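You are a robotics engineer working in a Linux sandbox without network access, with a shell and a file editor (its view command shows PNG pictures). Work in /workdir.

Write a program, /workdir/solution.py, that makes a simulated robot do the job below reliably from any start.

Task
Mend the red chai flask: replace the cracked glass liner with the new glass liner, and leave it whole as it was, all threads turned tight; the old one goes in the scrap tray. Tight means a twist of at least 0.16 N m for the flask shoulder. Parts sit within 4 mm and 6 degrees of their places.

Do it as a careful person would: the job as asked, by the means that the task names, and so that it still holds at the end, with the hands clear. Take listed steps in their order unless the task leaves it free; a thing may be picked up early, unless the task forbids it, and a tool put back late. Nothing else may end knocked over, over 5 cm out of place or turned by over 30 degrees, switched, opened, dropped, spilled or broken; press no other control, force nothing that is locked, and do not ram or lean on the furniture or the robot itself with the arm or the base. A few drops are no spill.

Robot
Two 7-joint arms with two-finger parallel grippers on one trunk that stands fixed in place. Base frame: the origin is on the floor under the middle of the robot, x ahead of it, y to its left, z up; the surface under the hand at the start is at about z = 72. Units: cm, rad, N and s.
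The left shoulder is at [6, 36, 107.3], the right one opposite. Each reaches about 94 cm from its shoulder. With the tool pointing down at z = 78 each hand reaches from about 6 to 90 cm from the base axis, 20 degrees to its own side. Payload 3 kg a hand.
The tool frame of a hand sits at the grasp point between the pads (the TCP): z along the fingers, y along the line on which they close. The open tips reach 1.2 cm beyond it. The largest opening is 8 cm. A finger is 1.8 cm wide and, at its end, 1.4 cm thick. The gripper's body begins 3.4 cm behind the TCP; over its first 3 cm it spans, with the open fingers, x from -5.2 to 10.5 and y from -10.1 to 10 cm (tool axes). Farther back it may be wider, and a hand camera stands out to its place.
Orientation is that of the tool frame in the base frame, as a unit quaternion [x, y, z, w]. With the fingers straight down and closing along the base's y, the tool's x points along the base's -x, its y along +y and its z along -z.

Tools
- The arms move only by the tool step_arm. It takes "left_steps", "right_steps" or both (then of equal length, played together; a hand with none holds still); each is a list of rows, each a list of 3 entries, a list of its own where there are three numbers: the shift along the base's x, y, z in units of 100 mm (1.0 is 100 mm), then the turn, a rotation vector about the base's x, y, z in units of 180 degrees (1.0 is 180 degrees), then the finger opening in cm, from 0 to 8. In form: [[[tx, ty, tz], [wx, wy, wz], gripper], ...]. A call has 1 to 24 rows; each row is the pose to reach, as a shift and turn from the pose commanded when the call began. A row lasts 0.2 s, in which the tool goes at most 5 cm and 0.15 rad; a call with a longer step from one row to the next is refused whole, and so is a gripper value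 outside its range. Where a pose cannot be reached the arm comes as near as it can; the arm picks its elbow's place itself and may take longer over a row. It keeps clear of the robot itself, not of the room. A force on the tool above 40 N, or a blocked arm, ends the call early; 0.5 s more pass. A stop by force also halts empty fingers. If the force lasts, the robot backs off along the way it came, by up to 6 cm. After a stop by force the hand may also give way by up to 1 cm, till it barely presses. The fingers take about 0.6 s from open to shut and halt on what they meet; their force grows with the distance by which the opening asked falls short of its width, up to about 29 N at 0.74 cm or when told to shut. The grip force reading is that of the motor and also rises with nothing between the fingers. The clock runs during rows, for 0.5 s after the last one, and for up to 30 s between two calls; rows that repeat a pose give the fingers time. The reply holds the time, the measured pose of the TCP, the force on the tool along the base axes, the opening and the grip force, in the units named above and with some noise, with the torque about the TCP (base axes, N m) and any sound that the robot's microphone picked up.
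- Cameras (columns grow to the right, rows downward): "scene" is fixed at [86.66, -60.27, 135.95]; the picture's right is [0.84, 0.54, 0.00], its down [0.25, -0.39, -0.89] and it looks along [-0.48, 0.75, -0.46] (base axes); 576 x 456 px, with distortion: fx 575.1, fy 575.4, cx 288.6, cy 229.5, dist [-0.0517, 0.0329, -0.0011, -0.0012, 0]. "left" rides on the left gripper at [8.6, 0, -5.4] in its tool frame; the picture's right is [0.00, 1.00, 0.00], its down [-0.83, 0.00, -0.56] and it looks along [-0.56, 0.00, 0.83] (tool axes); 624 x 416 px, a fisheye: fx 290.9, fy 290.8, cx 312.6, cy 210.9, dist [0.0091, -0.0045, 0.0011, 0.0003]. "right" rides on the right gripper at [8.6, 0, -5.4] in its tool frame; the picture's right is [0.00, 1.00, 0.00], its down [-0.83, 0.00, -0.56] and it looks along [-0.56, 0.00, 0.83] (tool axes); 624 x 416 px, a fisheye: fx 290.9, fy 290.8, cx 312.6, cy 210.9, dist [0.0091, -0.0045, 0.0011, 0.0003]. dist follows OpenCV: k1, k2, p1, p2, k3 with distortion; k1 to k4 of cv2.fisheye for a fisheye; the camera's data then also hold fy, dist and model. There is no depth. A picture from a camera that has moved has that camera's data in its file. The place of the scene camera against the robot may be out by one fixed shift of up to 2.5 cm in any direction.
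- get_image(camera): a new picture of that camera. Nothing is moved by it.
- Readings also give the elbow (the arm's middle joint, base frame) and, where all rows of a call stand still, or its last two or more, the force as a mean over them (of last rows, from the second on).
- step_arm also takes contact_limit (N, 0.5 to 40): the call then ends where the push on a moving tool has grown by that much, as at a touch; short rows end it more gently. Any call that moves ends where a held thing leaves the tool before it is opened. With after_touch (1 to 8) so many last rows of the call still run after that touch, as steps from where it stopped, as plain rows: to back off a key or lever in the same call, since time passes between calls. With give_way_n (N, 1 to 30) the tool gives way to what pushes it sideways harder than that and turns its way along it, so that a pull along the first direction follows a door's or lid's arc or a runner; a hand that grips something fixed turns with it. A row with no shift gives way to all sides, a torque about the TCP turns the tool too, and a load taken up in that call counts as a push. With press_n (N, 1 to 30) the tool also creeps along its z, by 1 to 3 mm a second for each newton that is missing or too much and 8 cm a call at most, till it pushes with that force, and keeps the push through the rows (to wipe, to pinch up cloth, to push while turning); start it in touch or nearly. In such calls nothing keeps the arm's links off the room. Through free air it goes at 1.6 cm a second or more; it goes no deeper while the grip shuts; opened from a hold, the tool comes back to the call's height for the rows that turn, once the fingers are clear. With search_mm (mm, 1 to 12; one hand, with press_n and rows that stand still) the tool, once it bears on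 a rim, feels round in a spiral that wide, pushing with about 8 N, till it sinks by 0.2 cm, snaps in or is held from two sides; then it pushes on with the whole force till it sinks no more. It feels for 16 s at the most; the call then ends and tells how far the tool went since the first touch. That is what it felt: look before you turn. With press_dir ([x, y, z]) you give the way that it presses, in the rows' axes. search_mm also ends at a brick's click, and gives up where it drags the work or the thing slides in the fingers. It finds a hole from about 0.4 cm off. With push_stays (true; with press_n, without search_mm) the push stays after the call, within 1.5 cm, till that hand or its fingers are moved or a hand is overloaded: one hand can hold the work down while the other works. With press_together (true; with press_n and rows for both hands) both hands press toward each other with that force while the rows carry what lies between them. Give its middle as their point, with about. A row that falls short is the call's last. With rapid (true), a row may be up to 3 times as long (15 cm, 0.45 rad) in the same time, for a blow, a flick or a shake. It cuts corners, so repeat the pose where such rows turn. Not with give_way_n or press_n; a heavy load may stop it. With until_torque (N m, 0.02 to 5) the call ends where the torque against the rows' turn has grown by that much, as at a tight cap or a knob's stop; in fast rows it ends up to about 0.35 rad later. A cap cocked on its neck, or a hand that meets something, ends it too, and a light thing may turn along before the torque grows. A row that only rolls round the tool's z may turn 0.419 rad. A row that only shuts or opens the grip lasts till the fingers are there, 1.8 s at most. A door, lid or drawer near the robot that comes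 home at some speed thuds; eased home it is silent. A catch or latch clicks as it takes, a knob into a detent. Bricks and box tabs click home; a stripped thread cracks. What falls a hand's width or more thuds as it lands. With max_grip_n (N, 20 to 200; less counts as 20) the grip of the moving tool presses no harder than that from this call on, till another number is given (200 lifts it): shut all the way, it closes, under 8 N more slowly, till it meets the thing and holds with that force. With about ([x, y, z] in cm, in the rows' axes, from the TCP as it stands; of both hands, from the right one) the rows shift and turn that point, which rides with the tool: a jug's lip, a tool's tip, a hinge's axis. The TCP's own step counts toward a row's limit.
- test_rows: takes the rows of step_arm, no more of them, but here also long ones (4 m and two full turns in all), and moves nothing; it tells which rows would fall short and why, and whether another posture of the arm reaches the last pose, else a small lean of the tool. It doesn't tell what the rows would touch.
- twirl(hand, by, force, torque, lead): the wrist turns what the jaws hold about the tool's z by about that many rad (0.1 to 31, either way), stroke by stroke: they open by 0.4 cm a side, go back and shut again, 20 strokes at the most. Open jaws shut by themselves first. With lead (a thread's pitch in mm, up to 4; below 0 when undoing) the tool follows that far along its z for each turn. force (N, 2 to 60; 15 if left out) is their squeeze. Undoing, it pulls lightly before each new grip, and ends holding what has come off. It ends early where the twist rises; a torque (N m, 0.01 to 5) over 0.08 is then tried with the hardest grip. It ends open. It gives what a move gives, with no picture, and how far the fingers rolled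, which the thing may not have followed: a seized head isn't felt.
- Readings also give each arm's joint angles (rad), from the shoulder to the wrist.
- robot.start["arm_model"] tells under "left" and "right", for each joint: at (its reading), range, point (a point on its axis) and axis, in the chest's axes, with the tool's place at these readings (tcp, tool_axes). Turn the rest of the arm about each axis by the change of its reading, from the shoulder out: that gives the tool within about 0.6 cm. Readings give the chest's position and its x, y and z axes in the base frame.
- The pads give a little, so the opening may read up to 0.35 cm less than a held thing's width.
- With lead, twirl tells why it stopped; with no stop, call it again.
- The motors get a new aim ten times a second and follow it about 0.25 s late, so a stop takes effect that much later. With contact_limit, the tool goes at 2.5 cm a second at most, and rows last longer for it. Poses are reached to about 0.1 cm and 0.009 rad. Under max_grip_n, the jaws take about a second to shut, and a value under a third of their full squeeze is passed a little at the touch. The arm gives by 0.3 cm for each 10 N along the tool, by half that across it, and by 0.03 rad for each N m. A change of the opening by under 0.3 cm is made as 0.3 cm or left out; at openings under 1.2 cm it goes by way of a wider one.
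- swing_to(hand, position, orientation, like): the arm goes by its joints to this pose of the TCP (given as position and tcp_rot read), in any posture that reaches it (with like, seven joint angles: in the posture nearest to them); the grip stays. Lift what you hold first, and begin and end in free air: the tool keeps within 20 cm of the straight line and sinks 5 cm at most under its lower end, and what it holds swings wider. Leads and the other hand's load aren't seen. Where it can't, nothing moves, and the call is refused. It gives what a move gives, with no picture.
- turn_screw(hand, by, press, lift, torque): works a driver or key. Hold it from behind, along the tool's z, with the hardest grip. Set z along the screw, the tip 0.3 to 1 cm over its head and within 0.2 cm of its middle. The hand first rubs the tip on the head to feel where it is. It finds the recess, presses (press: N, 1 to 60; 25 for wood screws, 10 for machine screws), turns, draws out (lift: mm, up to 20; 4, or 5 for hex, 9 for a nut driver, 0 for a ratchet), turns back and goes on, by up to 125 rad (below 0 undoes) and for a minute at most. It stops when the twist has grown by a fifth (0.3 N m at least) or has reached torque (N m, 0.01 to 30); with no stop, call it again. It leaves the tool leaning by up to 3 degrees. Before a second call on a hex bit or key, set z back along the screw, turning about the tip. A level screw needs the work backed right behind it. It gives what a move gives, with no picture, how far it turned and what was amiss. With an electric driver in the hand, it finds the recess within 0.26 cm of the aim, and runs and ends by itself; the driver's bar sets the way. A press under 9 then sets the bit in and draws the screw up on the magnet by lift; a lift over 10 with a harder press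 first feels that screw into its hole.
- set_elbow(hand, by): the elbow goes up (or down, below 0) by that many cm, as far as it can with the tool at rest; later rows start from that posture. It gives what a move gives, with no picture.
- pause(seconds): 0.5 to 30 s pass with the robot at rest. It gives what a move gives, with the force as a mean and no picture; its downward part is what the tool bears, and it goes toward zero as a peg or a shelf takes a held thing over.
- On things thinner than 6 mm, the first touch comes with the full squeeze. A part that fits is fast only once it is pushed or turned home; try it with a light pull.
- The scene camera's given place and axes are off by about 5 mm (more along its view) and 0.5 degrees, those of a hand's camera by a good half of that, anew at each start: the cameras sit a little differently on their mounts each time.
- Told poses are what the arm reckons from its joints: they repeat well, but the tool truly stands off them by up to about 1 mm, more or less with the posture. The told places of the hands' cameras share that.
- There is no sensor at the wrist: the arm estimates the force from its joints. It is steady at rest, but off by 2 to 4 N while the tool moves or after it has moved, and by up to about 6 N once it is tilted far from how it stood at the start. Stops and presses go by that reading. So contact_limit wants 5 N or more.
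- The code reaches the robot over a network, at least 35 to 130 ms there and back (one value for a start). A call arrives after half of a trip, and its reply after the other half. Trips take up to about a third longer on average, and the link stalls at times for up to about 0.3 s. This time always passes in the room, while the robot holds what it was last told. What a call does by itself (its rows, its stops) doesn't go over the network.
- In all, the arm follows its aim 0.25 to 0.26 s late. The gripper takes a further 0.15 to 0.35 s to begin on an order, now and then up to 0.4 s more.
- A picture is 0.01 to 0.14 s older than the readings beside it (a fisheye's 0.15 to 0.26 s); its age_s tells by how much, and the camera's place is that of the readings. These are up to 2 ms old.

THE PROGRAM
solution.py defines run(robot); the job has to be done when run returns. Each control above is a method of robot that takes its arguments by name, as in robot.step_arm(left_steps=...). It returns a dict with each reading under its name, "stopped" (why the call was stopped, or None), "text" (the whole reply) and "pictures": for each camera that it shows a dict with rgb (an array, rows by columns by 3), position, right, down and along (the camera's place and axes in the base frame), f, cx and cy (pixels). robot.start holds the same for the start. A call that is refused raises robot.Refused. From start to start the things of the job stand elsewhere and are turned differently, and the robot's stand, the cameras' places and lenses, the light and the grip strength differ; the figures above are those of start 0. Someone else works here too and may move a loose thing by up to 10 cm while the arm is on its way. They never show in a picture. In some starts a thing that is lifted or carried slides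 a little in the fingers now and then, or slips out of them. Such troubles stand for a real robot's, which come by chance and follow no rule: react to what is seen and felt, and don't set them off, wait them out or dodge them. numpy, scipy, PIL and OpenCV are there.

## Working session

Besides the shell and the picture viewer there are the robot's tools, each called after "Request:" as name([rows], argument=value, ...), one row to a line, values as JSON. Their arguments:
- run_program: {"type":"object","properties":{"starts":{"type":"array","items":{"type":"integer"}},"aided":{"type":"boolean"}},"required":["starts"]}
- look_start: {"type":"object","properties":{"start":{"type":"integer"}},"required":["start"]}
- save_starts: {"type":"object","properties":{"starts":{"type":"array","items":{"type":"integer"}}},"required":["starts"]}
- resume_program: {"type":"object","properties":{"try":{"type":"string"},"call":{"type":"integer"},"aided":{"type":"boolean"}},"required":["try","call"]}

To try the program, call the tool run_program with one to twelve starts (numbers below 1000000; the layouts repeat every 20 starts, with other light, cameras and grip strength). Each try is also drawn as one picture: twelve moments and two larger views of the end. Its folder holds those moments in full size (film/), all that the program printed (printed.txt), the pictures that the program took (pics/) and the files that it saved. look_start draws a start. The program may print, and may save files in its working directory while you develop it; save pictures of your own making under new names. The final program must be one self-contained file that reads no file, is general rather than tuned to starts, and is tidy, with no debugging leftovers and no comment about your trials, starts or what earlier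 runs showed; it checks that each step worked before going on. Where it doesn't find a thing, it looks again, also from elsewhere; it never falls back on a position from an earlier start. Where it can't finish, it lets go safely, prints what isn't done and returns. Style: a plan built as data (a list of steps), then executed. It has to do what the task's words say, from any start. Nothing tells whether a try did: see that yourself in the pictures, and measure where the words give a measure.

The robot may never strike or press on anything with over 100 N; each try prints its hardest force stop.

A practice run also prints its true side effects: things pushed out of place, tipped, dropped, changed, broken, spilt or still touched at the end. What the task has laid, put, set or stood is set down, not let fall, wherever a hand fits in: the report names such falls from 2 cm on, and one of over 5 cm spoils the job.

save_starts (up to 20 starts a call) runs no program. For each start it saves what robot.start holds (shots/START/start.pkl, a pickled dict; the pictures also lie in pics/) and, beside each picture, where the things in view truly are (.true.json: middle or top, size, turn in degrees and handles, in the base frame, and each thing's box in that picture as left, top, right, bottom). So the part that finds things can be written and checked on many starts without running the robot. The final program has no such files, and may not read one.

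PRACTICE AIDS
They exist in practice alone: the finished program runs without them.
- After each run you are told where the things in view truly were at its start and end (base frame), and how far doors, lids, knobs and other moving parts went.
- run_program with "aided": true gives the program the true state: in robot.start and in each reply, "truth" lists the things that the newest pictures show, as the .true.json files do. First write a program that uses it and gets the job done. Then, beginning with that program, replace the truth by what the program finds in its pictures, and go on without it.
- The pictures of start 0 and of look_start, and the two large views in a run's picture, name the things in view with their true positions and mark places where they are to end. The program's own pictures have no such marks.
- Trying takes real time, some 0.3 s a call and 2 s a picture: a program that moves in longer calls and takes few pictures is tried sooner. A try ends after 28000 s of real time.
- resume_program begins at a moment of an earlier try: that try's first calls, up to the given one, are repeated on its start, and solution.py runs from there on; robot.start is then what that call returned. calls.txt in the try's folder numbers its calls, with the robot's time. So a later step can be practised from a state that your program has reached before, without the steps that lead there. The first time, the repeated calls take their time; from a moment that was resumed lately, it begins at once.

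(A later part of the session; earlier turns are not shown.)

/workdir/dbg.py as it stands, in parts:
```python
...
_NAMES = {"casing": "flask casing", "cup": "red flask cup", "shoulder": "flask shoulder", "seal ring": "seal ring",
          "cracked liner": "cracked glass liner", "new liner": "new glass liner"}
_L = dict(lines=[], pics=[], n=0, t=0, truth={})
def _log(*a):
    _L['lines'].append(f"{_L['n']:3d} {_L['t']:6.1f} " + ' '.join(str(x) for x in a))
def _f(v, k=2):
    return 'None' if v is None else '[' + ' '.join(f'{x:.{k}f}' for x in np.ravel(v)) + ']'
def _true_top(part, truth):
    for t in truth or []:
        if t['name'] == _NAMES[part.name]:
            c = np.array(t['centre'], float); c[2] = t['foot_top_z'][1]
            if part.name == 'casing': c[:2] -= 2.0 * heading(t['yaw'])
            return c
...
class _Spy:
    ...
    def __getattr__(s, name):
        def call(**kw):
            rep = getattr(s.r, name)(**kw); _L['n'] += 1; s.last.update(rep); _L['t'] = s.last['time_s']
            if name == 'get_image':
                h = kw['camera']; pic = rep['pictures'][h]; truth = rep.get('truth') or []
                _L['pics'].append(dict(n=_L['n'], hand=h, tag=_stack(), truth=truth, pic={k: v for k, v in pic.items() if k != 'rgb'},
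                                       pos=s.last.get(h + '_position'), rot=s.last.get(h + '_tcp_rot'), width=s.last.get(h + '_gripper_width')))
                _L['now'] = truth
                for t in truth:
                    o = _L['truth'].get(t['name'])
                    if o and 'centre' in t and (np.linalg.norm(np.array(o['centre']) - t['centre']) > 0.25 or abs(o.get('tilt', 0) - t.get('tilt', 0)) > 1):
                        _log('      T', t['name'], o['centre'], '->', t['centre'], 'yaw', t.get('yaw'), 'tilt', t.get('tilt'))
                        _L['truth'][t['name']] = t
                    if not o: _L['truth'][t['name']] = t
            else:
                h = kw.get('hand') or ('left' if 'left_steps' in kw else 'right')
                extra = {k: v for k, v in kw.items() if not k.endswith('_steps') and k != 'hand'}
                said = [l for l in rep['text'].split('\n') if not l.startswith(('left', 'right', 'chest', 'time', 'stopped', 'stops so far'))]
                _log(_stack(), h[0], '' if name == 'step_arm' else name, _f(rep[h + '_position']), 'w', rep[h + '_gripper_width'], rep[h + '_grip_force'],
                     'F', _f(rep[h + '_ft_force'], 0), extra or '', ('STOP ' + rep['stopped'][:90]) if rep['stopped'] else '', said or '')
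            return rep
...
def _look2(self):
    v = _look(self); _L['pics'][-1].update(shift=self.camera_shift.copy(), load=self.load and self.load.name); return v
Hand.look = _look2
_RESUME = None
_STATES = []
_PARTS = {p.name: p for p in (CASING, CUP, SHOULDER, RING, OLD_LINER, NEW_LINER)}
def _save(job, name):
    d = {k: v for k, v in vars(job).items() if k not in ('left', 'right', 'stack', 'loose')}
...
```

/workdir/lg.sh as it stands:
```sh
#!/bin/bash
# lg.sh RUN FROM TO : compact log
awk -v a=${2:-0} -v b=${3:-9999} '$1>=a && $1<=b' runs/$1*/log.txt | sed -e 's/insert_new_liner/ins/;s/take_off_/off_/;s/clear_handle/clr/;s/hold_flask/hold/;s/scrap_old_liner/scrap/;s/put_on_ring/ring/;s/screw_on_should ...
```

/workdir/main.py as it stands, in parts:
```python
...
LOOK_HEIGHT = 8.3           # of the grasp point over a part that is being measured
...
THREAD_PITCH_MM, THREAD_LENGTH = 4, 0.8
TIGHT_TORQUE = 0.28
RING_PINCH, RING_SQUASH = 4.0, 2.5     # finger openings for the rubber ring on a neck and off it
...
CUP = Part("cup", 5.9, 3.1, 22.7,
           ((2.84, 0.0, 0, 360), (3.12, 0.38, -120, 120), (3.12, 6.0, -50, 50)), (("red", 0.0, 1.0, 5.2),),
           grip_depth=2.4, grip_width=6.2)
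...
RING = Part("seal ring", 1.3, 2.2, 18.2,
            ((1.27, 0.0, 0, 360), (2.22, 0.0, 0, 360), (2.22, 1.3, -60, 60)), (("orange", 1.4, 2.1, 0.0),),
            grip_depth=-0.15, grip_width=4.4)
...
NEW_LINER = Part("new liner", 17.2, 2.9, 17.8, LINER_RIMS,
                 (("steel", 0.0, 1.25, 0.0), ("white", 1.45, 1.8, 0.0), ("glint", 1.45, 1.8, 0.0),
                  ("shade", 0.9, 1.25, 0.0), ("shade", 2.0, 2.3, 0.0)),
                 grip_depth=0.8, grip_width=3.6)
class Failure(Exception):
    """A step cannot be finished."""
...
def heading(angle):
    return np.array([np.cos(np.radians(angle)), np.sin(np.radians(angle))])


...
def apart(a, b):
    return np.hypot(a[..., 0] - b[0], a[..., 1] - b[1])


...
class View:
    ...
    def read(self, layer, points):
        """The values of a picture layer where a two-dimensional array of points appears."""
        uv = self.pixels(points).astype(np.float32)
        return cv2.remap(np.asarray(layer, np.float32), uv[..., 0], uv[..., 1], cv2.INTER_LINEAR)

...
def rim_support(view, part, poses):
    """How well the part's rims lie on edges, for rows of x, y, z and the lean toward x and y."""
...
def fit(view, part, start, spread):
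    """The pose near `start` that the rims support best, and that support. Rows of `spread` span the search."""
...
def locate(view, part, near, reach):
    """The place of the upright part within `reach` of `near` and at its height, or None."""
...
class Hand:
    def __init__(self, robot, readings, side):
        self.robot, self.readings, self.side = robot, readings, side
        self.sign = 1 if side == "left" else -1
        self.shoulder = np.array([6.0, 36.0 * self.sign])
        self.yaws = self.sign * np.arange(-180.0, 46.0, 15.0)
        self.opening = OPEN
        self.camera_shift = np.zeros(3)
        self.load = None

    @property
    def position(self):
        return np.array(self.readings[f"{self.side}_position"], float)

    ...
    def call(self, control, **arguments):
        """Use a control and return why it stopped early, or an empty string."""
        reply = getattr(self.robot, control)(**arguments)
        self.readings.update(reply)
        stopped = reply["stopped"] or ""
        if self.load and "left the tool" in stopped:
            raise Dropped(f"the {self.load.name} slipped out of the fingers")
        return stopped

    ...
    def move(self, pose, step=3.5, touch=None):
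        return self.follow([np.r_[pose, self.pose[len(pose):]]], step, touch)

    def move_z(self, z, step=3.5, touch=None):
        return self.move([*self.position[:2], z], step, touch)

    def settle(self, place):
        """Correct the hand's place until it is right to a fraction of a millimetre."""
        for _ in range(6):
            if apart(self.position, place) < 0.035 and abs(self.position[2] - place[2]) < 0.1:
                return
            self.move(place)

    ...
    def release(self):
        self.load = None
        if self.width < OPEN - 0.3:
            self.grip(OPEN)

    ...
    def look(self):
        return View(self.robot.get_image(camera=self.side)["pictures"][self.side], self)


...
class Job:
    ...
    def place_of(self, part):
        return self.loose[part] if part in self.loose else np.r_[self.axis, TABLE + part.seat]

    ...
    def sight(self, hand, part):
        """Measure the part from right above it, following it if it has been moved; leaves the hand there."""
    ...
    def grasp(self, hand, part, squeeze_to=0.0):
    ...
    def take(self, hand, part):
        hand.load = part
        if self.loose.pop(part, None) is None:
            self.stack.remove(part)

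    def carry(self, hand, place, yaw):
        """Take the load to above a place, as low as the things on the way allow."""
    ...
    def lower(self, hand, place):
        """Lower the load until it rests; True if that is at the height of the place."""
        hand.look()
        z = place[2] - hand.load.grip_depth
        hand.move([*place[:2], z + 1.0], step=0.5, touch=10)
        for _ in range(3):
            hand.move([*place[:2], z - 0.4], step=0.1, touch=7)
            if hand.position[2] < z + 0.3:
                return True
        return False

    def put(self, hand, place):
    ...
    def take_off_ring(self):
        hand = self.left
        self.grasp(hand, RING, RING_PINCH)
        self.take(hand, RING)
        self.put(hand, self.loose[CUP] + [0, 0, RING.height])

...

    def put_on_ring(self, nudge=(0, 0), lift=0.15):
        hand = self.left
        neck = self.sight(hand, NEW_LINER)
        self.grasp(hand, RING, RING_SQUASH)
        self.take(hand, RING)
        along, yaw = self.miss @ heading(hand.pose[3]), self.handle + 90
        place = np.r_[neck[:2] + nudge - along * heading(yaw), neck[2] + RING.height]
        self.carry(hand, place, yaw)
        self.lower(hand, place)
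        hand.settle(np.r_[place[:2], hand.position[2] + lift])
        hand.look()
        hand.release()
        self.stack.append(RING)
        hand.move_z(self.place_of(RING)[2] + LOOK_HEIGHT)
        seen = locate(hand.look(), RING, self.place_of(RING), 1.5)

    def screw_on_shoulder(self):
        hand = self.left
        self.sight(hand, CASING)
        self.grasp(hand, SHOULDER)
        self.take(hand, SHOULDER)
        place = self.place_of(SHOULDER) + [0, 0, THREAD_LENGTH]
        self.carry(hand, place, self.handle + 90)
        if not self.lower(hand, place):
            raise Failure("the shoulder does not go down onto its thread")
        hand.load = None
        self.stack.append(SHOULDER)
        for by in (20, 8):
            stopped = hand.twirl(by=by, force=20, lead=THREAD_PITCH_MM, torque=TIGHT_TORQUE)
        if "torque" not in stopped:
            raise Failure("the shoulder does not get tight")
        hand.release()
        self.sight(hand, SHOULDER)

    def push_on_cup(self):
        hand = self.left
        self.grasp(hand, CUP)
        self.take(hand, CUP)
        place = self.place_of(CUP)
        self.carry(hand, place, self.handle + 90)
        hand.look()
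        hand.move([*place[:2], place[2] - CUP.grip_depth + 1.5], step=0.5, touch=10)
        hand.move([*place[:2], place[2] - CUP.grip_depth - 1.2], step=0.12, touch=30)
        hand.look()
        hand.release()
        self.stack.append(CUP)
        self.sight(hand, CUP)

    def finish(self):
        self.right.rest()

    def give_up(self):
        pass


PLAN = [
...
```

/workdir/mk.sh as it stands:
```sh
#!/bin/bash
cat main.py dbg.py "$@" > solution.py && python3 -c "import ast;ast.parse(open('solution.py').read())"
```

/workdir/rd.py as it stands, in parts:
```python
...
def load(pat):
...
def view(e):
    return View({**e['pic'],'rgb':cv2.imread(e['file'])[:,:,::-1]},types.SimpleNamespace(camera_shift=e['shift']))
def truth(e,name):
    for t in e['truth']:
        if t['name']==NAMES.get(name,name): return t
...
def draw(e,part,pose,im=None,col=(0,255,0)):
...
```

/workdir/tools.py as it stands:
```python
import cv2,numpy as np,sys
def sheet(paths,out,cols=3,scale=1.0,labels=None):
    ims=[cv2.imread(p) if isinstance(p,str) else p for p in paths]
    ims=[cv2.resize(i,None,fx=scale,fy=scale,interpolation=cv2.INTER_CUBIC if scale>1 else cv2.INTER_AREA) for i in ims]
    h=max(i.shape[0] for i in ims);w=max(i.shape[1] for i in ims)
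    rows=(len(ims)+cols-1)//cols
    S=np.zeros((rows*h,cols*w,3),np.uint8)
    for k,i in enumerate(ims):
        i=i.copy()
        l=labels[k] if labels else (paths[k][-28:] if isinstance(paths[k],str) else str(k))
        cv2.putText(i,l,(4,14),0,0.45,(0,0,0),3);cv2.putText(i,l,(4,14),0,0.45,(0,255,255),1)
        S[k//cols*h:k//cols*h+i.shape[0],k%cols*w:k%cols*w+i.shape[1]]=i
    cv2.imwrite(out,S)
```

View /workdir/tmp/a.png

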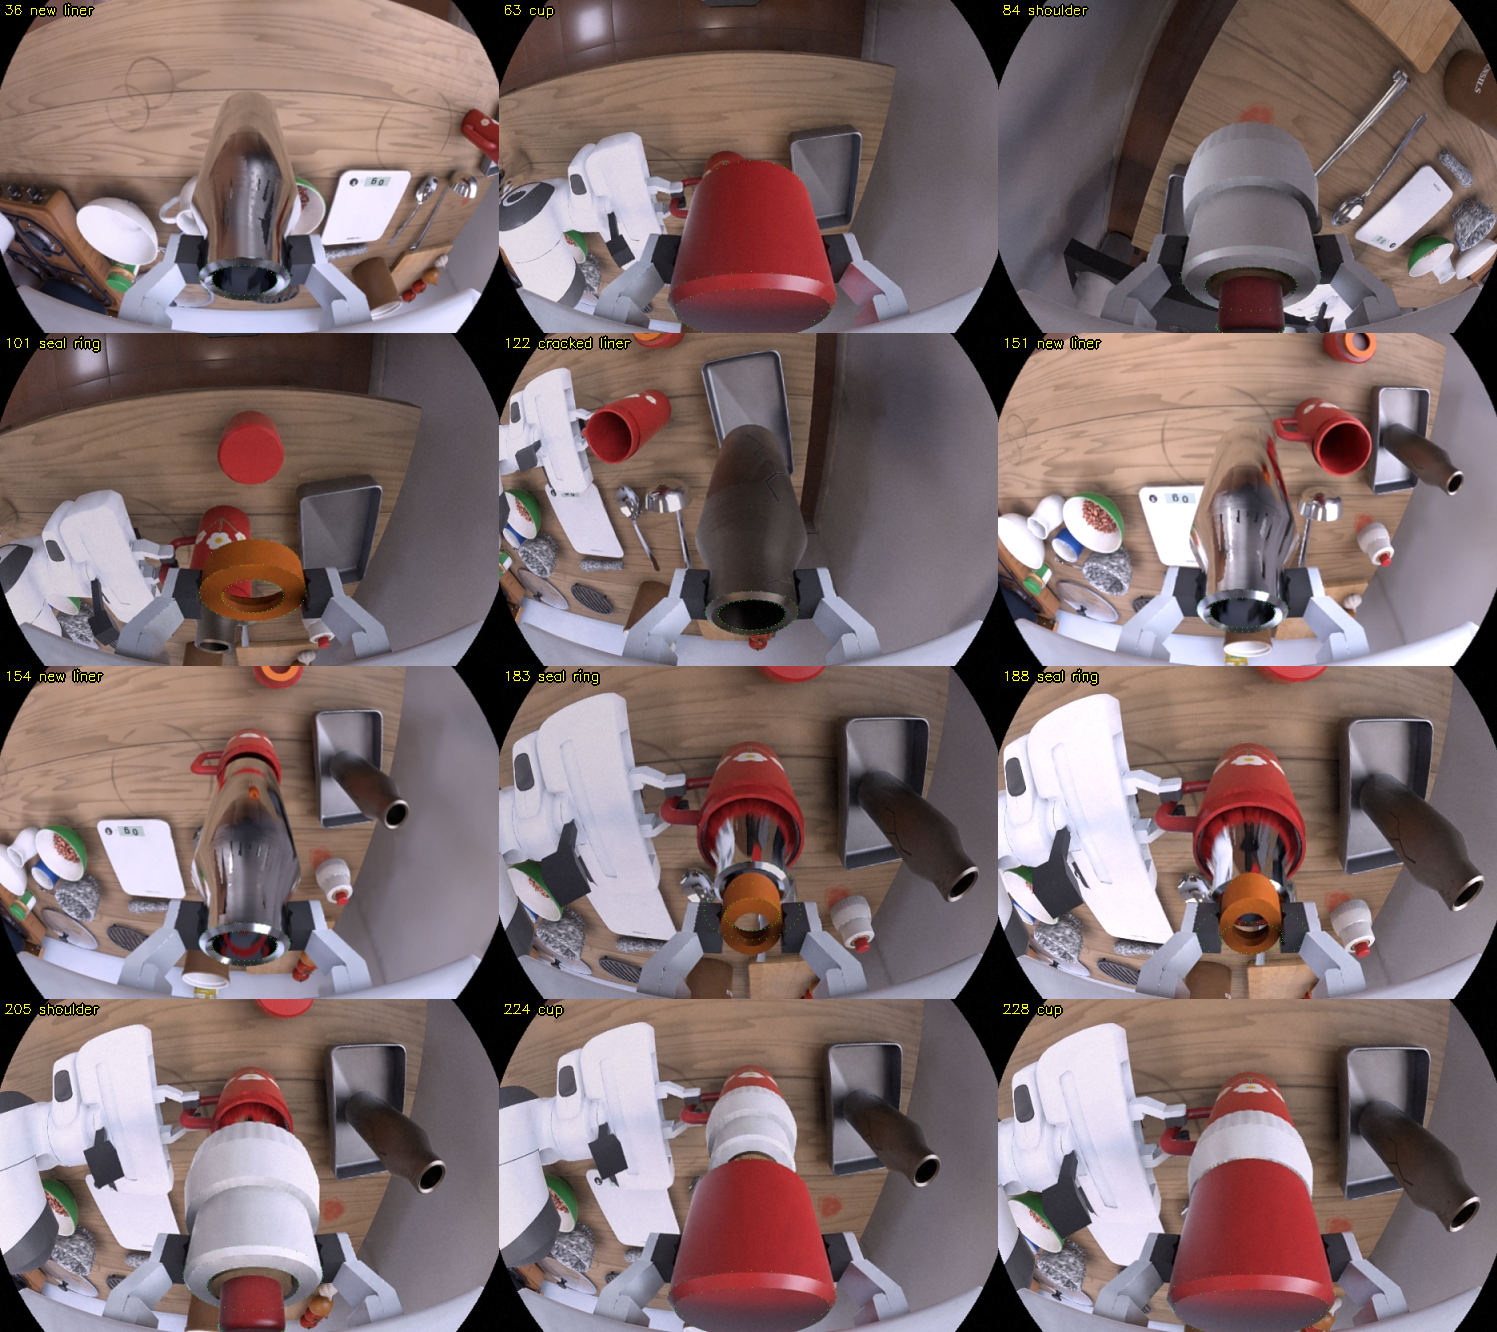

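```bash
cd /workdir && cat > t11.py <<'E'
from rd import *
from tools import sheet
import sys
ims=[];lab=[]
for r in ('015','016','017','018','019','020'):
  for e in load(r):
    t=truth(e,'seal ring')
    if not t or e.get('load') or e['hand']!='left': continue
    c=np.array(t['centre'])
    if c[2]<85 or apart(np.array(e['pos']),c)>1.5 or e['pos'][2]<95 or truth(e,'shoulder') and truth(e,'shoulder')['centre'][2]>85: continue
    v=view(e);exp=np.r_[e['pos'][:2],90.2]
    p=locate(v,RING,exp,2)
    pose,s=fit(v,RING,exp,np.diag([0.25,0.25,0.15,0.15,0.15]))
    print(e['run'],e['n'],'loc',None if p is None else np.round(p-exp,2),None if p is None else '%.2f'%rim_support(v,RING,np.r_[p,0,0][None])[0],'5dof',np.round(pose[:3]-exp,2),np.round(np.degrees(pose[3:]),1),'%.2f'%s,'true',np.round(c+[0,0,.65]-exp,2),t['tilt'])
    ims.append(cv2.resize(draw(e,RING,pose)[130:330,212:412],(400,400)));lab.append(f"{e['run'][:3]} {e['n']} {t['tilt']}")
sheet(ims[:15],'tmp/a.png',5,0.7,lab)
E
python3 t11.py
```

```text
015_start33 102 loc [0.01 0.17 0.  ] 0.83 5dof [-0.16  0.16  0.36] [ 0.4 -0.4] 0.94 true [ 0.05  0.11 -0.05] 0
020_start34 93 loc [-0.08  0.19  0.  ] 0.81 5dof [-0.23  0.17  0.32] [-0.4 -1.8] 0.94 true [-0.02  0.24 -0.05] 0
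020_start34 191 loc [ 0.   -0.12  0.  ] 0.71 5dof [-0.13 -0.12  0.29] [-0.5  0.5] 0.81 true [ 0.18 -0.13  0.05] 0
```

View /workdir/tmp/a.png

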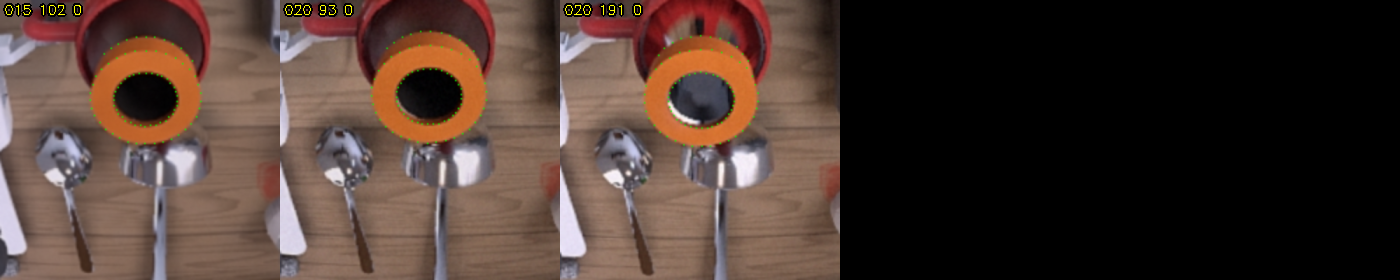

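```bash
cd /workdir && ls runs/01[6-8]*/ ; ls runs/017*/pics | tail -30; grep -h "T seal ring" runs/01[5-8]*/log.txt | cut -c1-140
```

```text
runs/016_start33/:
calls.txt
film
film.png
pics
printed.txt
solution.py

runs/017_start33/:
calls.txt
film
film.png
pics
printed.txt
solution.py

runs/018_start33/:
calls.txt
film
film.png
pics
printed.txt
solution.py
228_left.json
228_left.png
231_left.json
231_left.png
234_left.json
234_left.png
238_left.json
238_left.png
245_left.json
245_left.png
248_left.json
248_left.png
252_left.json
252_left.png
256_left.json
256_left.png
260_left.json
260_left.png
111  267.5       T seal ring [49.5, 3.1, 89.5] -> [65.3, 21.6, 91.4] yaw -89.0 tilt 0
117  280.5       T seal ring [65.3, 21.6, 91.4] -> [65.4, 21.6, 78.6] yaw -89.0 tilt 0
197  420.1       T seal ring [65.4, 21.6, 78.6] -> [65.5, 22.1, 78.6] yaw -74.0 tilt 0
```

```bash
cd /workdir && cat runs/018*/printed.txt | cut -c1-200 | head -60; ls runs/018*/pics | grep png | tr '\n' ' '; cat runs/018*/pics/$(ls runs/018*/pics | grep json | tail -1) | head -c 700
```

```text
   start [49.57  3.05 94.99] 7.99 0.0 [49.9, 2.9, 89.9] -98.0 21
   around [49.46  2.97 89.97] 7.99 0.1 [49.9, 2.9, 89.9] -98.0 21
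   pinch 5.6 [49.46  2.97 89.98] 5.61 0.0 [49.9, 2.9, 89.9] -98.0 21
   pinch 5.0 [49.48  2.97 89.98] 5.02 0.3 [49.7, 2.9, 90.1] -97.0 26
   pinch 4.6 [49.5   2.98 89.98] 4.62 0.7 [49.6, 2.8, 90.3] -95.0 31
   pinch 4.2 [49.43  2.95 89.97] 4.52 13.0 [49.6, 2.7, 90.4] -93.0 34
   open [49.43  2.95 89.97] 6.01 0.1 [50.1, 2.8, 89.9] -98.0 25
261_left.png 262_left.png 263_right.png 266_left.png 268_left.png 270_left.png 272_left.png 274_left.png 276_left.png {"position": [49.46, 11.63, 95.41], "right": [1.0, 0.0061, 0.0009], "down": [0.0046, -0.8242, 0.5663], "along": [0.0042, -0.5663, -0.8242], "f": 290.9, "cx": 312.6, "cy": 210.9, "fy": 290.8, "dist": [0.0091, -0.0045, 0.0011, 0.0003], "model": "fisheye", "age_s": 0.22}
```

```bash
cd /workdir && cp main.py tmp/main_020.py && python3 - <<'E'
s=open('main.py').read()
a=s.index('    def put_on_ring(');b=s.index('    def screw_on_shoulder')
s=s[:a]+'''    def put_on_ring(self):
        """The ring is squashed in the fingers, so it is let go just over the neck and springs round onto it."""
        hand, aim = self.left, np.zeros(2)
        for _ in range(4):
            neck = self.sight(hand, NEW_LINER)
            self.grasp(hand, RING, RING_SQUASH)
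            self.take(hand, RING)
            along, yaw = self.miss @ heading(hand.pose[3]), self.handle + 90
            place = np.r_[neck[:2] + aim - along * heading(yaw), neck[2] + RING.height]
            self.carry(hand, place, yaw)
            self.lower(hand, place)
            hand.settle(np.r_[place[:2], hand.position[2] + 0.15])
            hand.release()
            self.stack.append(RING)
            seat = self.place_of(RING)
            hand.move_z(seat[2] + LOOK_HEIGHT)
            pose, support = fit(hand.look(), RING, seat, np.diag([0.25, 0.25, 0.15, 0.15, 0.15]))
            lean = np.hypot(*pose[3:])
            print("ring", np.round(pose[:3] - seat, 2), np.round(pose[3:], 2), round(support, 2))
            if support > 0.5 and lean < 0.12 and apart(pose, seat) < 0.4:
                return
            aim = 0.5 * aim - 0.1 * pose[3:] / lean
            self.take_off_ring()
        raise Failure("the seal ring does not drop onto the neck")

'''+s[b:]
a=s.index('    def push_on_cup(');b=s.index('    def finish')
s=s[:a]+'''    def push_on_cup(self):
        hand = self.left
        self.grasp(hand, CUP)
        self.take(hand, CUP)
        place = self.place_of(CUP)
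        z = place[2] - CUP.grip_depth
        self.carry(hand, place, self.handle + 90)
        hand.look()
        hand.move([*place[:2], z + 1.5], step=0.5, touch=10)
        hand.heard = ""
        for force in (8, 18, 27, 36):
            hand.move([*place[:2], max(z - 1.4, hand.position[2] - 2.2)], step=0.1, touch=force)
            if "snap" in hand.heard:
                break
        else:
            raise Failure("the cup does not snap on")
        hand.release()
        self.stack.append(CUP)
        self.sight(hand, CUP)

'''+s[b:]
s=s.replace('''        self.load = None

    @property
    def position''','''        self.load = None
        self.heard = ""

    @property
    def position''')
s=s.replace('''        stopped = reply["stopped"] or ""
''','''        self.heard += " ".join(line for line in reply["text"].splitlines() if line.startswith("heard"))
        stopped = reply["stopped"] or ""
''')
s=s.replace('''        hand.load = part
        if self.loose''','''        hand.load = part
        hand.look()
        if self.loose''')
s=s.replace("TIGHT_TORQUE = 0.28","TIGHT_TORQUE = 0.25")
s=s.replace('''            if hand.position[2] < z + 0.3:
                return True
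        return False
''','''            if hand.position[2] < z + 0.3:
                return True
        return hand.position[2] < z + 1.5
''')
open('main.py','w').write(s)
d=open('dbg.py').read()
d=d.replace("""                h = kw.get('hand') or""","""                if 'heard' in rep['text'] and not _L.get('keys'): _L['keys'] = 1; _log('KEYS', [k for k in rep if not k.startswith(('left', 'right', 'chest'))], rep.get('heard'))
                h = kw.get('hand') or""")
d=d.replace("""load=self.load and self.load.name); return v""","""load=self.load and self.load.name)
    if self.load:
        t = _true_top(self.load, _L.get('now')); tt = [x for x in _L.get('now') or [] if x['name'] == _NAMES[self.load.name]]
        if t is not None and (np.linalg.norm(t - self.position - [0, 0, self.load.grip_depth]) > 0.25 or tt[0]['tilt']):
            _log('   INHAND', self.load.name, _f(t - self.position - [0, 0, self.load.grip_depth]), 'tilt', tt[0]['tilt'])
    return v""")
open('dbg.py','w').write(d)
E
cat > tmp/res.py <<'E'
_RESUME=('/workdir/runs/020_start34', 213)
E
./mk.sh tmp/res.py
```

```text
(no output)
```

Request:
resume_program(try="020_start34", call=213, aided=true)

```text
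start 34: the program ran to its end; ended at 590 s after 25 calls; force stops 0; side effects: none; picture: runs/021_start34/film.png
truly, at the start (base frame, cm): new glass liner middle [59.2, -19.6, 80.6], turned -51.0 degrees; flask shoulder middle [54.5, 3.0, 88.3], turned -90.0 degrees; red flask cup middle [54.5, 3.0, 91.8], turned -90.0 degrees; scrap top [56.5, 19.2, 72.4], turned -80.0 degrees; scrap tray middle [56.5, 19.2, 73.7], turned -80.0 degrees; flask casing middle [54.5, 1.0, 79.0], turned -90.0 degrees
truly, at the end (base frame, cm): flask shoulder middle [54.6, 2.8, 88.3], turned -95.0 degrees; red flask cup middle [54.6, 2.8, 91.8], turned -92.0 degrees; cracked glass liner middle [56.2, 19.0, 81.0], turned -90.0 degrees; scrap top [56.5, 19.2, 72.4], turned -80.0 degrees; scrap tray middle [56.5, 19.2, 73.7], turned -80.0 degrees; kitchen scale tare button middle [68.9, -26.0, 73.9], slid to -0.0 (shut 0.0, open 0.2); groundnut bowl middle [72.5, -40.0, 75.4], turned 180.0 degrees
truly, parts that move: kitchen scale tare button slides from 0 (shut) to 2 (open) mm: -0 at the start, -0 to -0 on the way, -0 at the end; left table drawer slides from 0 (shut) to 320 (open) mm: 0 at the start, 0 to 0 on the way, 0 at the end
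The flask is mended.
```

```bash
cd /workdir && ./lg.sh 021 222 240 220; ./mk.sh
```

```text
223 554.7 cup/carry l [41.50 6.38 98.41] w 6.2 38.9 F [-0 0 -4] 
224 556.9 cup/carry l [54.43 2.75 98.36] w 6.2 39.2 F [1 0 -3] 
225 556.9 T red flask cup [41.6, 6.5, 74.9] -> [54.5, 2.8, 97.8] yaw -92.0 tilt 0
226 560.1 cup l [54.46 2.72 93.78] w 6.2 39.0 F [1 2 -0] L10 
227 564.9 cup l [54.46 2.76 92.44] w 6.2 39.2 F [-0 0 0] L8 STOP r21 touch
228 567.8 cup l [54.50 2.72 92.44] w 6.2 38.8 F [0 1 0] L18 STOP r12 touch
229 571.7 KEYS ['stopped', 'text', 'time_s', 'heard', 'stopped in row 17 (left hand)', 'truth', 'pictures'] snap
229 571.7 cup l [54.49 2.67 92.30] w 6.2 38.8 F [-0 2 0] L27 STOP r17 touch
230 573.1 cup l [54.40 2.77 92.31] w 8.0 0.1 F [-0 2 -0] 
231 574.7 cup/sight l [54.45 2.70 102.97] w 8.0 0.1 F [2 2 -2] 
232 574.7 T red flask cup [54.5, 2.8, 97.8] -> [54.6, 2.8, 91.8] yaw -92.0 tilt 0
232 574.7 locate cup [54.57 2.65 94.70] err [-0.03 -0.15 0.00] sup 0.85
232 574.7 ===== let go of the flask
233 578.0 let_go l [44.01 35.98 108.03] w 8.0 0.0 F [2 -1 -3] 
234 579.4 let_go r [54.37 -3.99 79.27] w 4.03 0.1 F [1 2 1] 
235 580.9 let_go r [54.30 -9.00 79.23] w 4.03 0.1 F [2 2 0] 
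236 586.4 let_go r [54.32 -8.97 102.73] w 4.03 0.2 F [2 -2 1] 
237 587.8 let_go r [54.27 -8.97 103.05] w 4.03 0.2 F [2 -1 2] 
237 587.8 ===== take the hands away
238 590.4 finish r [43.98 -36.07 108.04] w 4.03 0.1 F [2 0 -0] 
238 590.4 real time 94 cpu 2
```

```bash
cd /workdir && python3 - <<'E'
s=open('main.py').read()
s=s.replace('''        self.heard += " ".join(line for line in reply["text"].splitlines() if line.startswith("heard"))
''','''        self.heard += reply.get("heard", "")
''')
open('main.py','w').write(s)
E
./mk.sh
```

```text
(no output)
```

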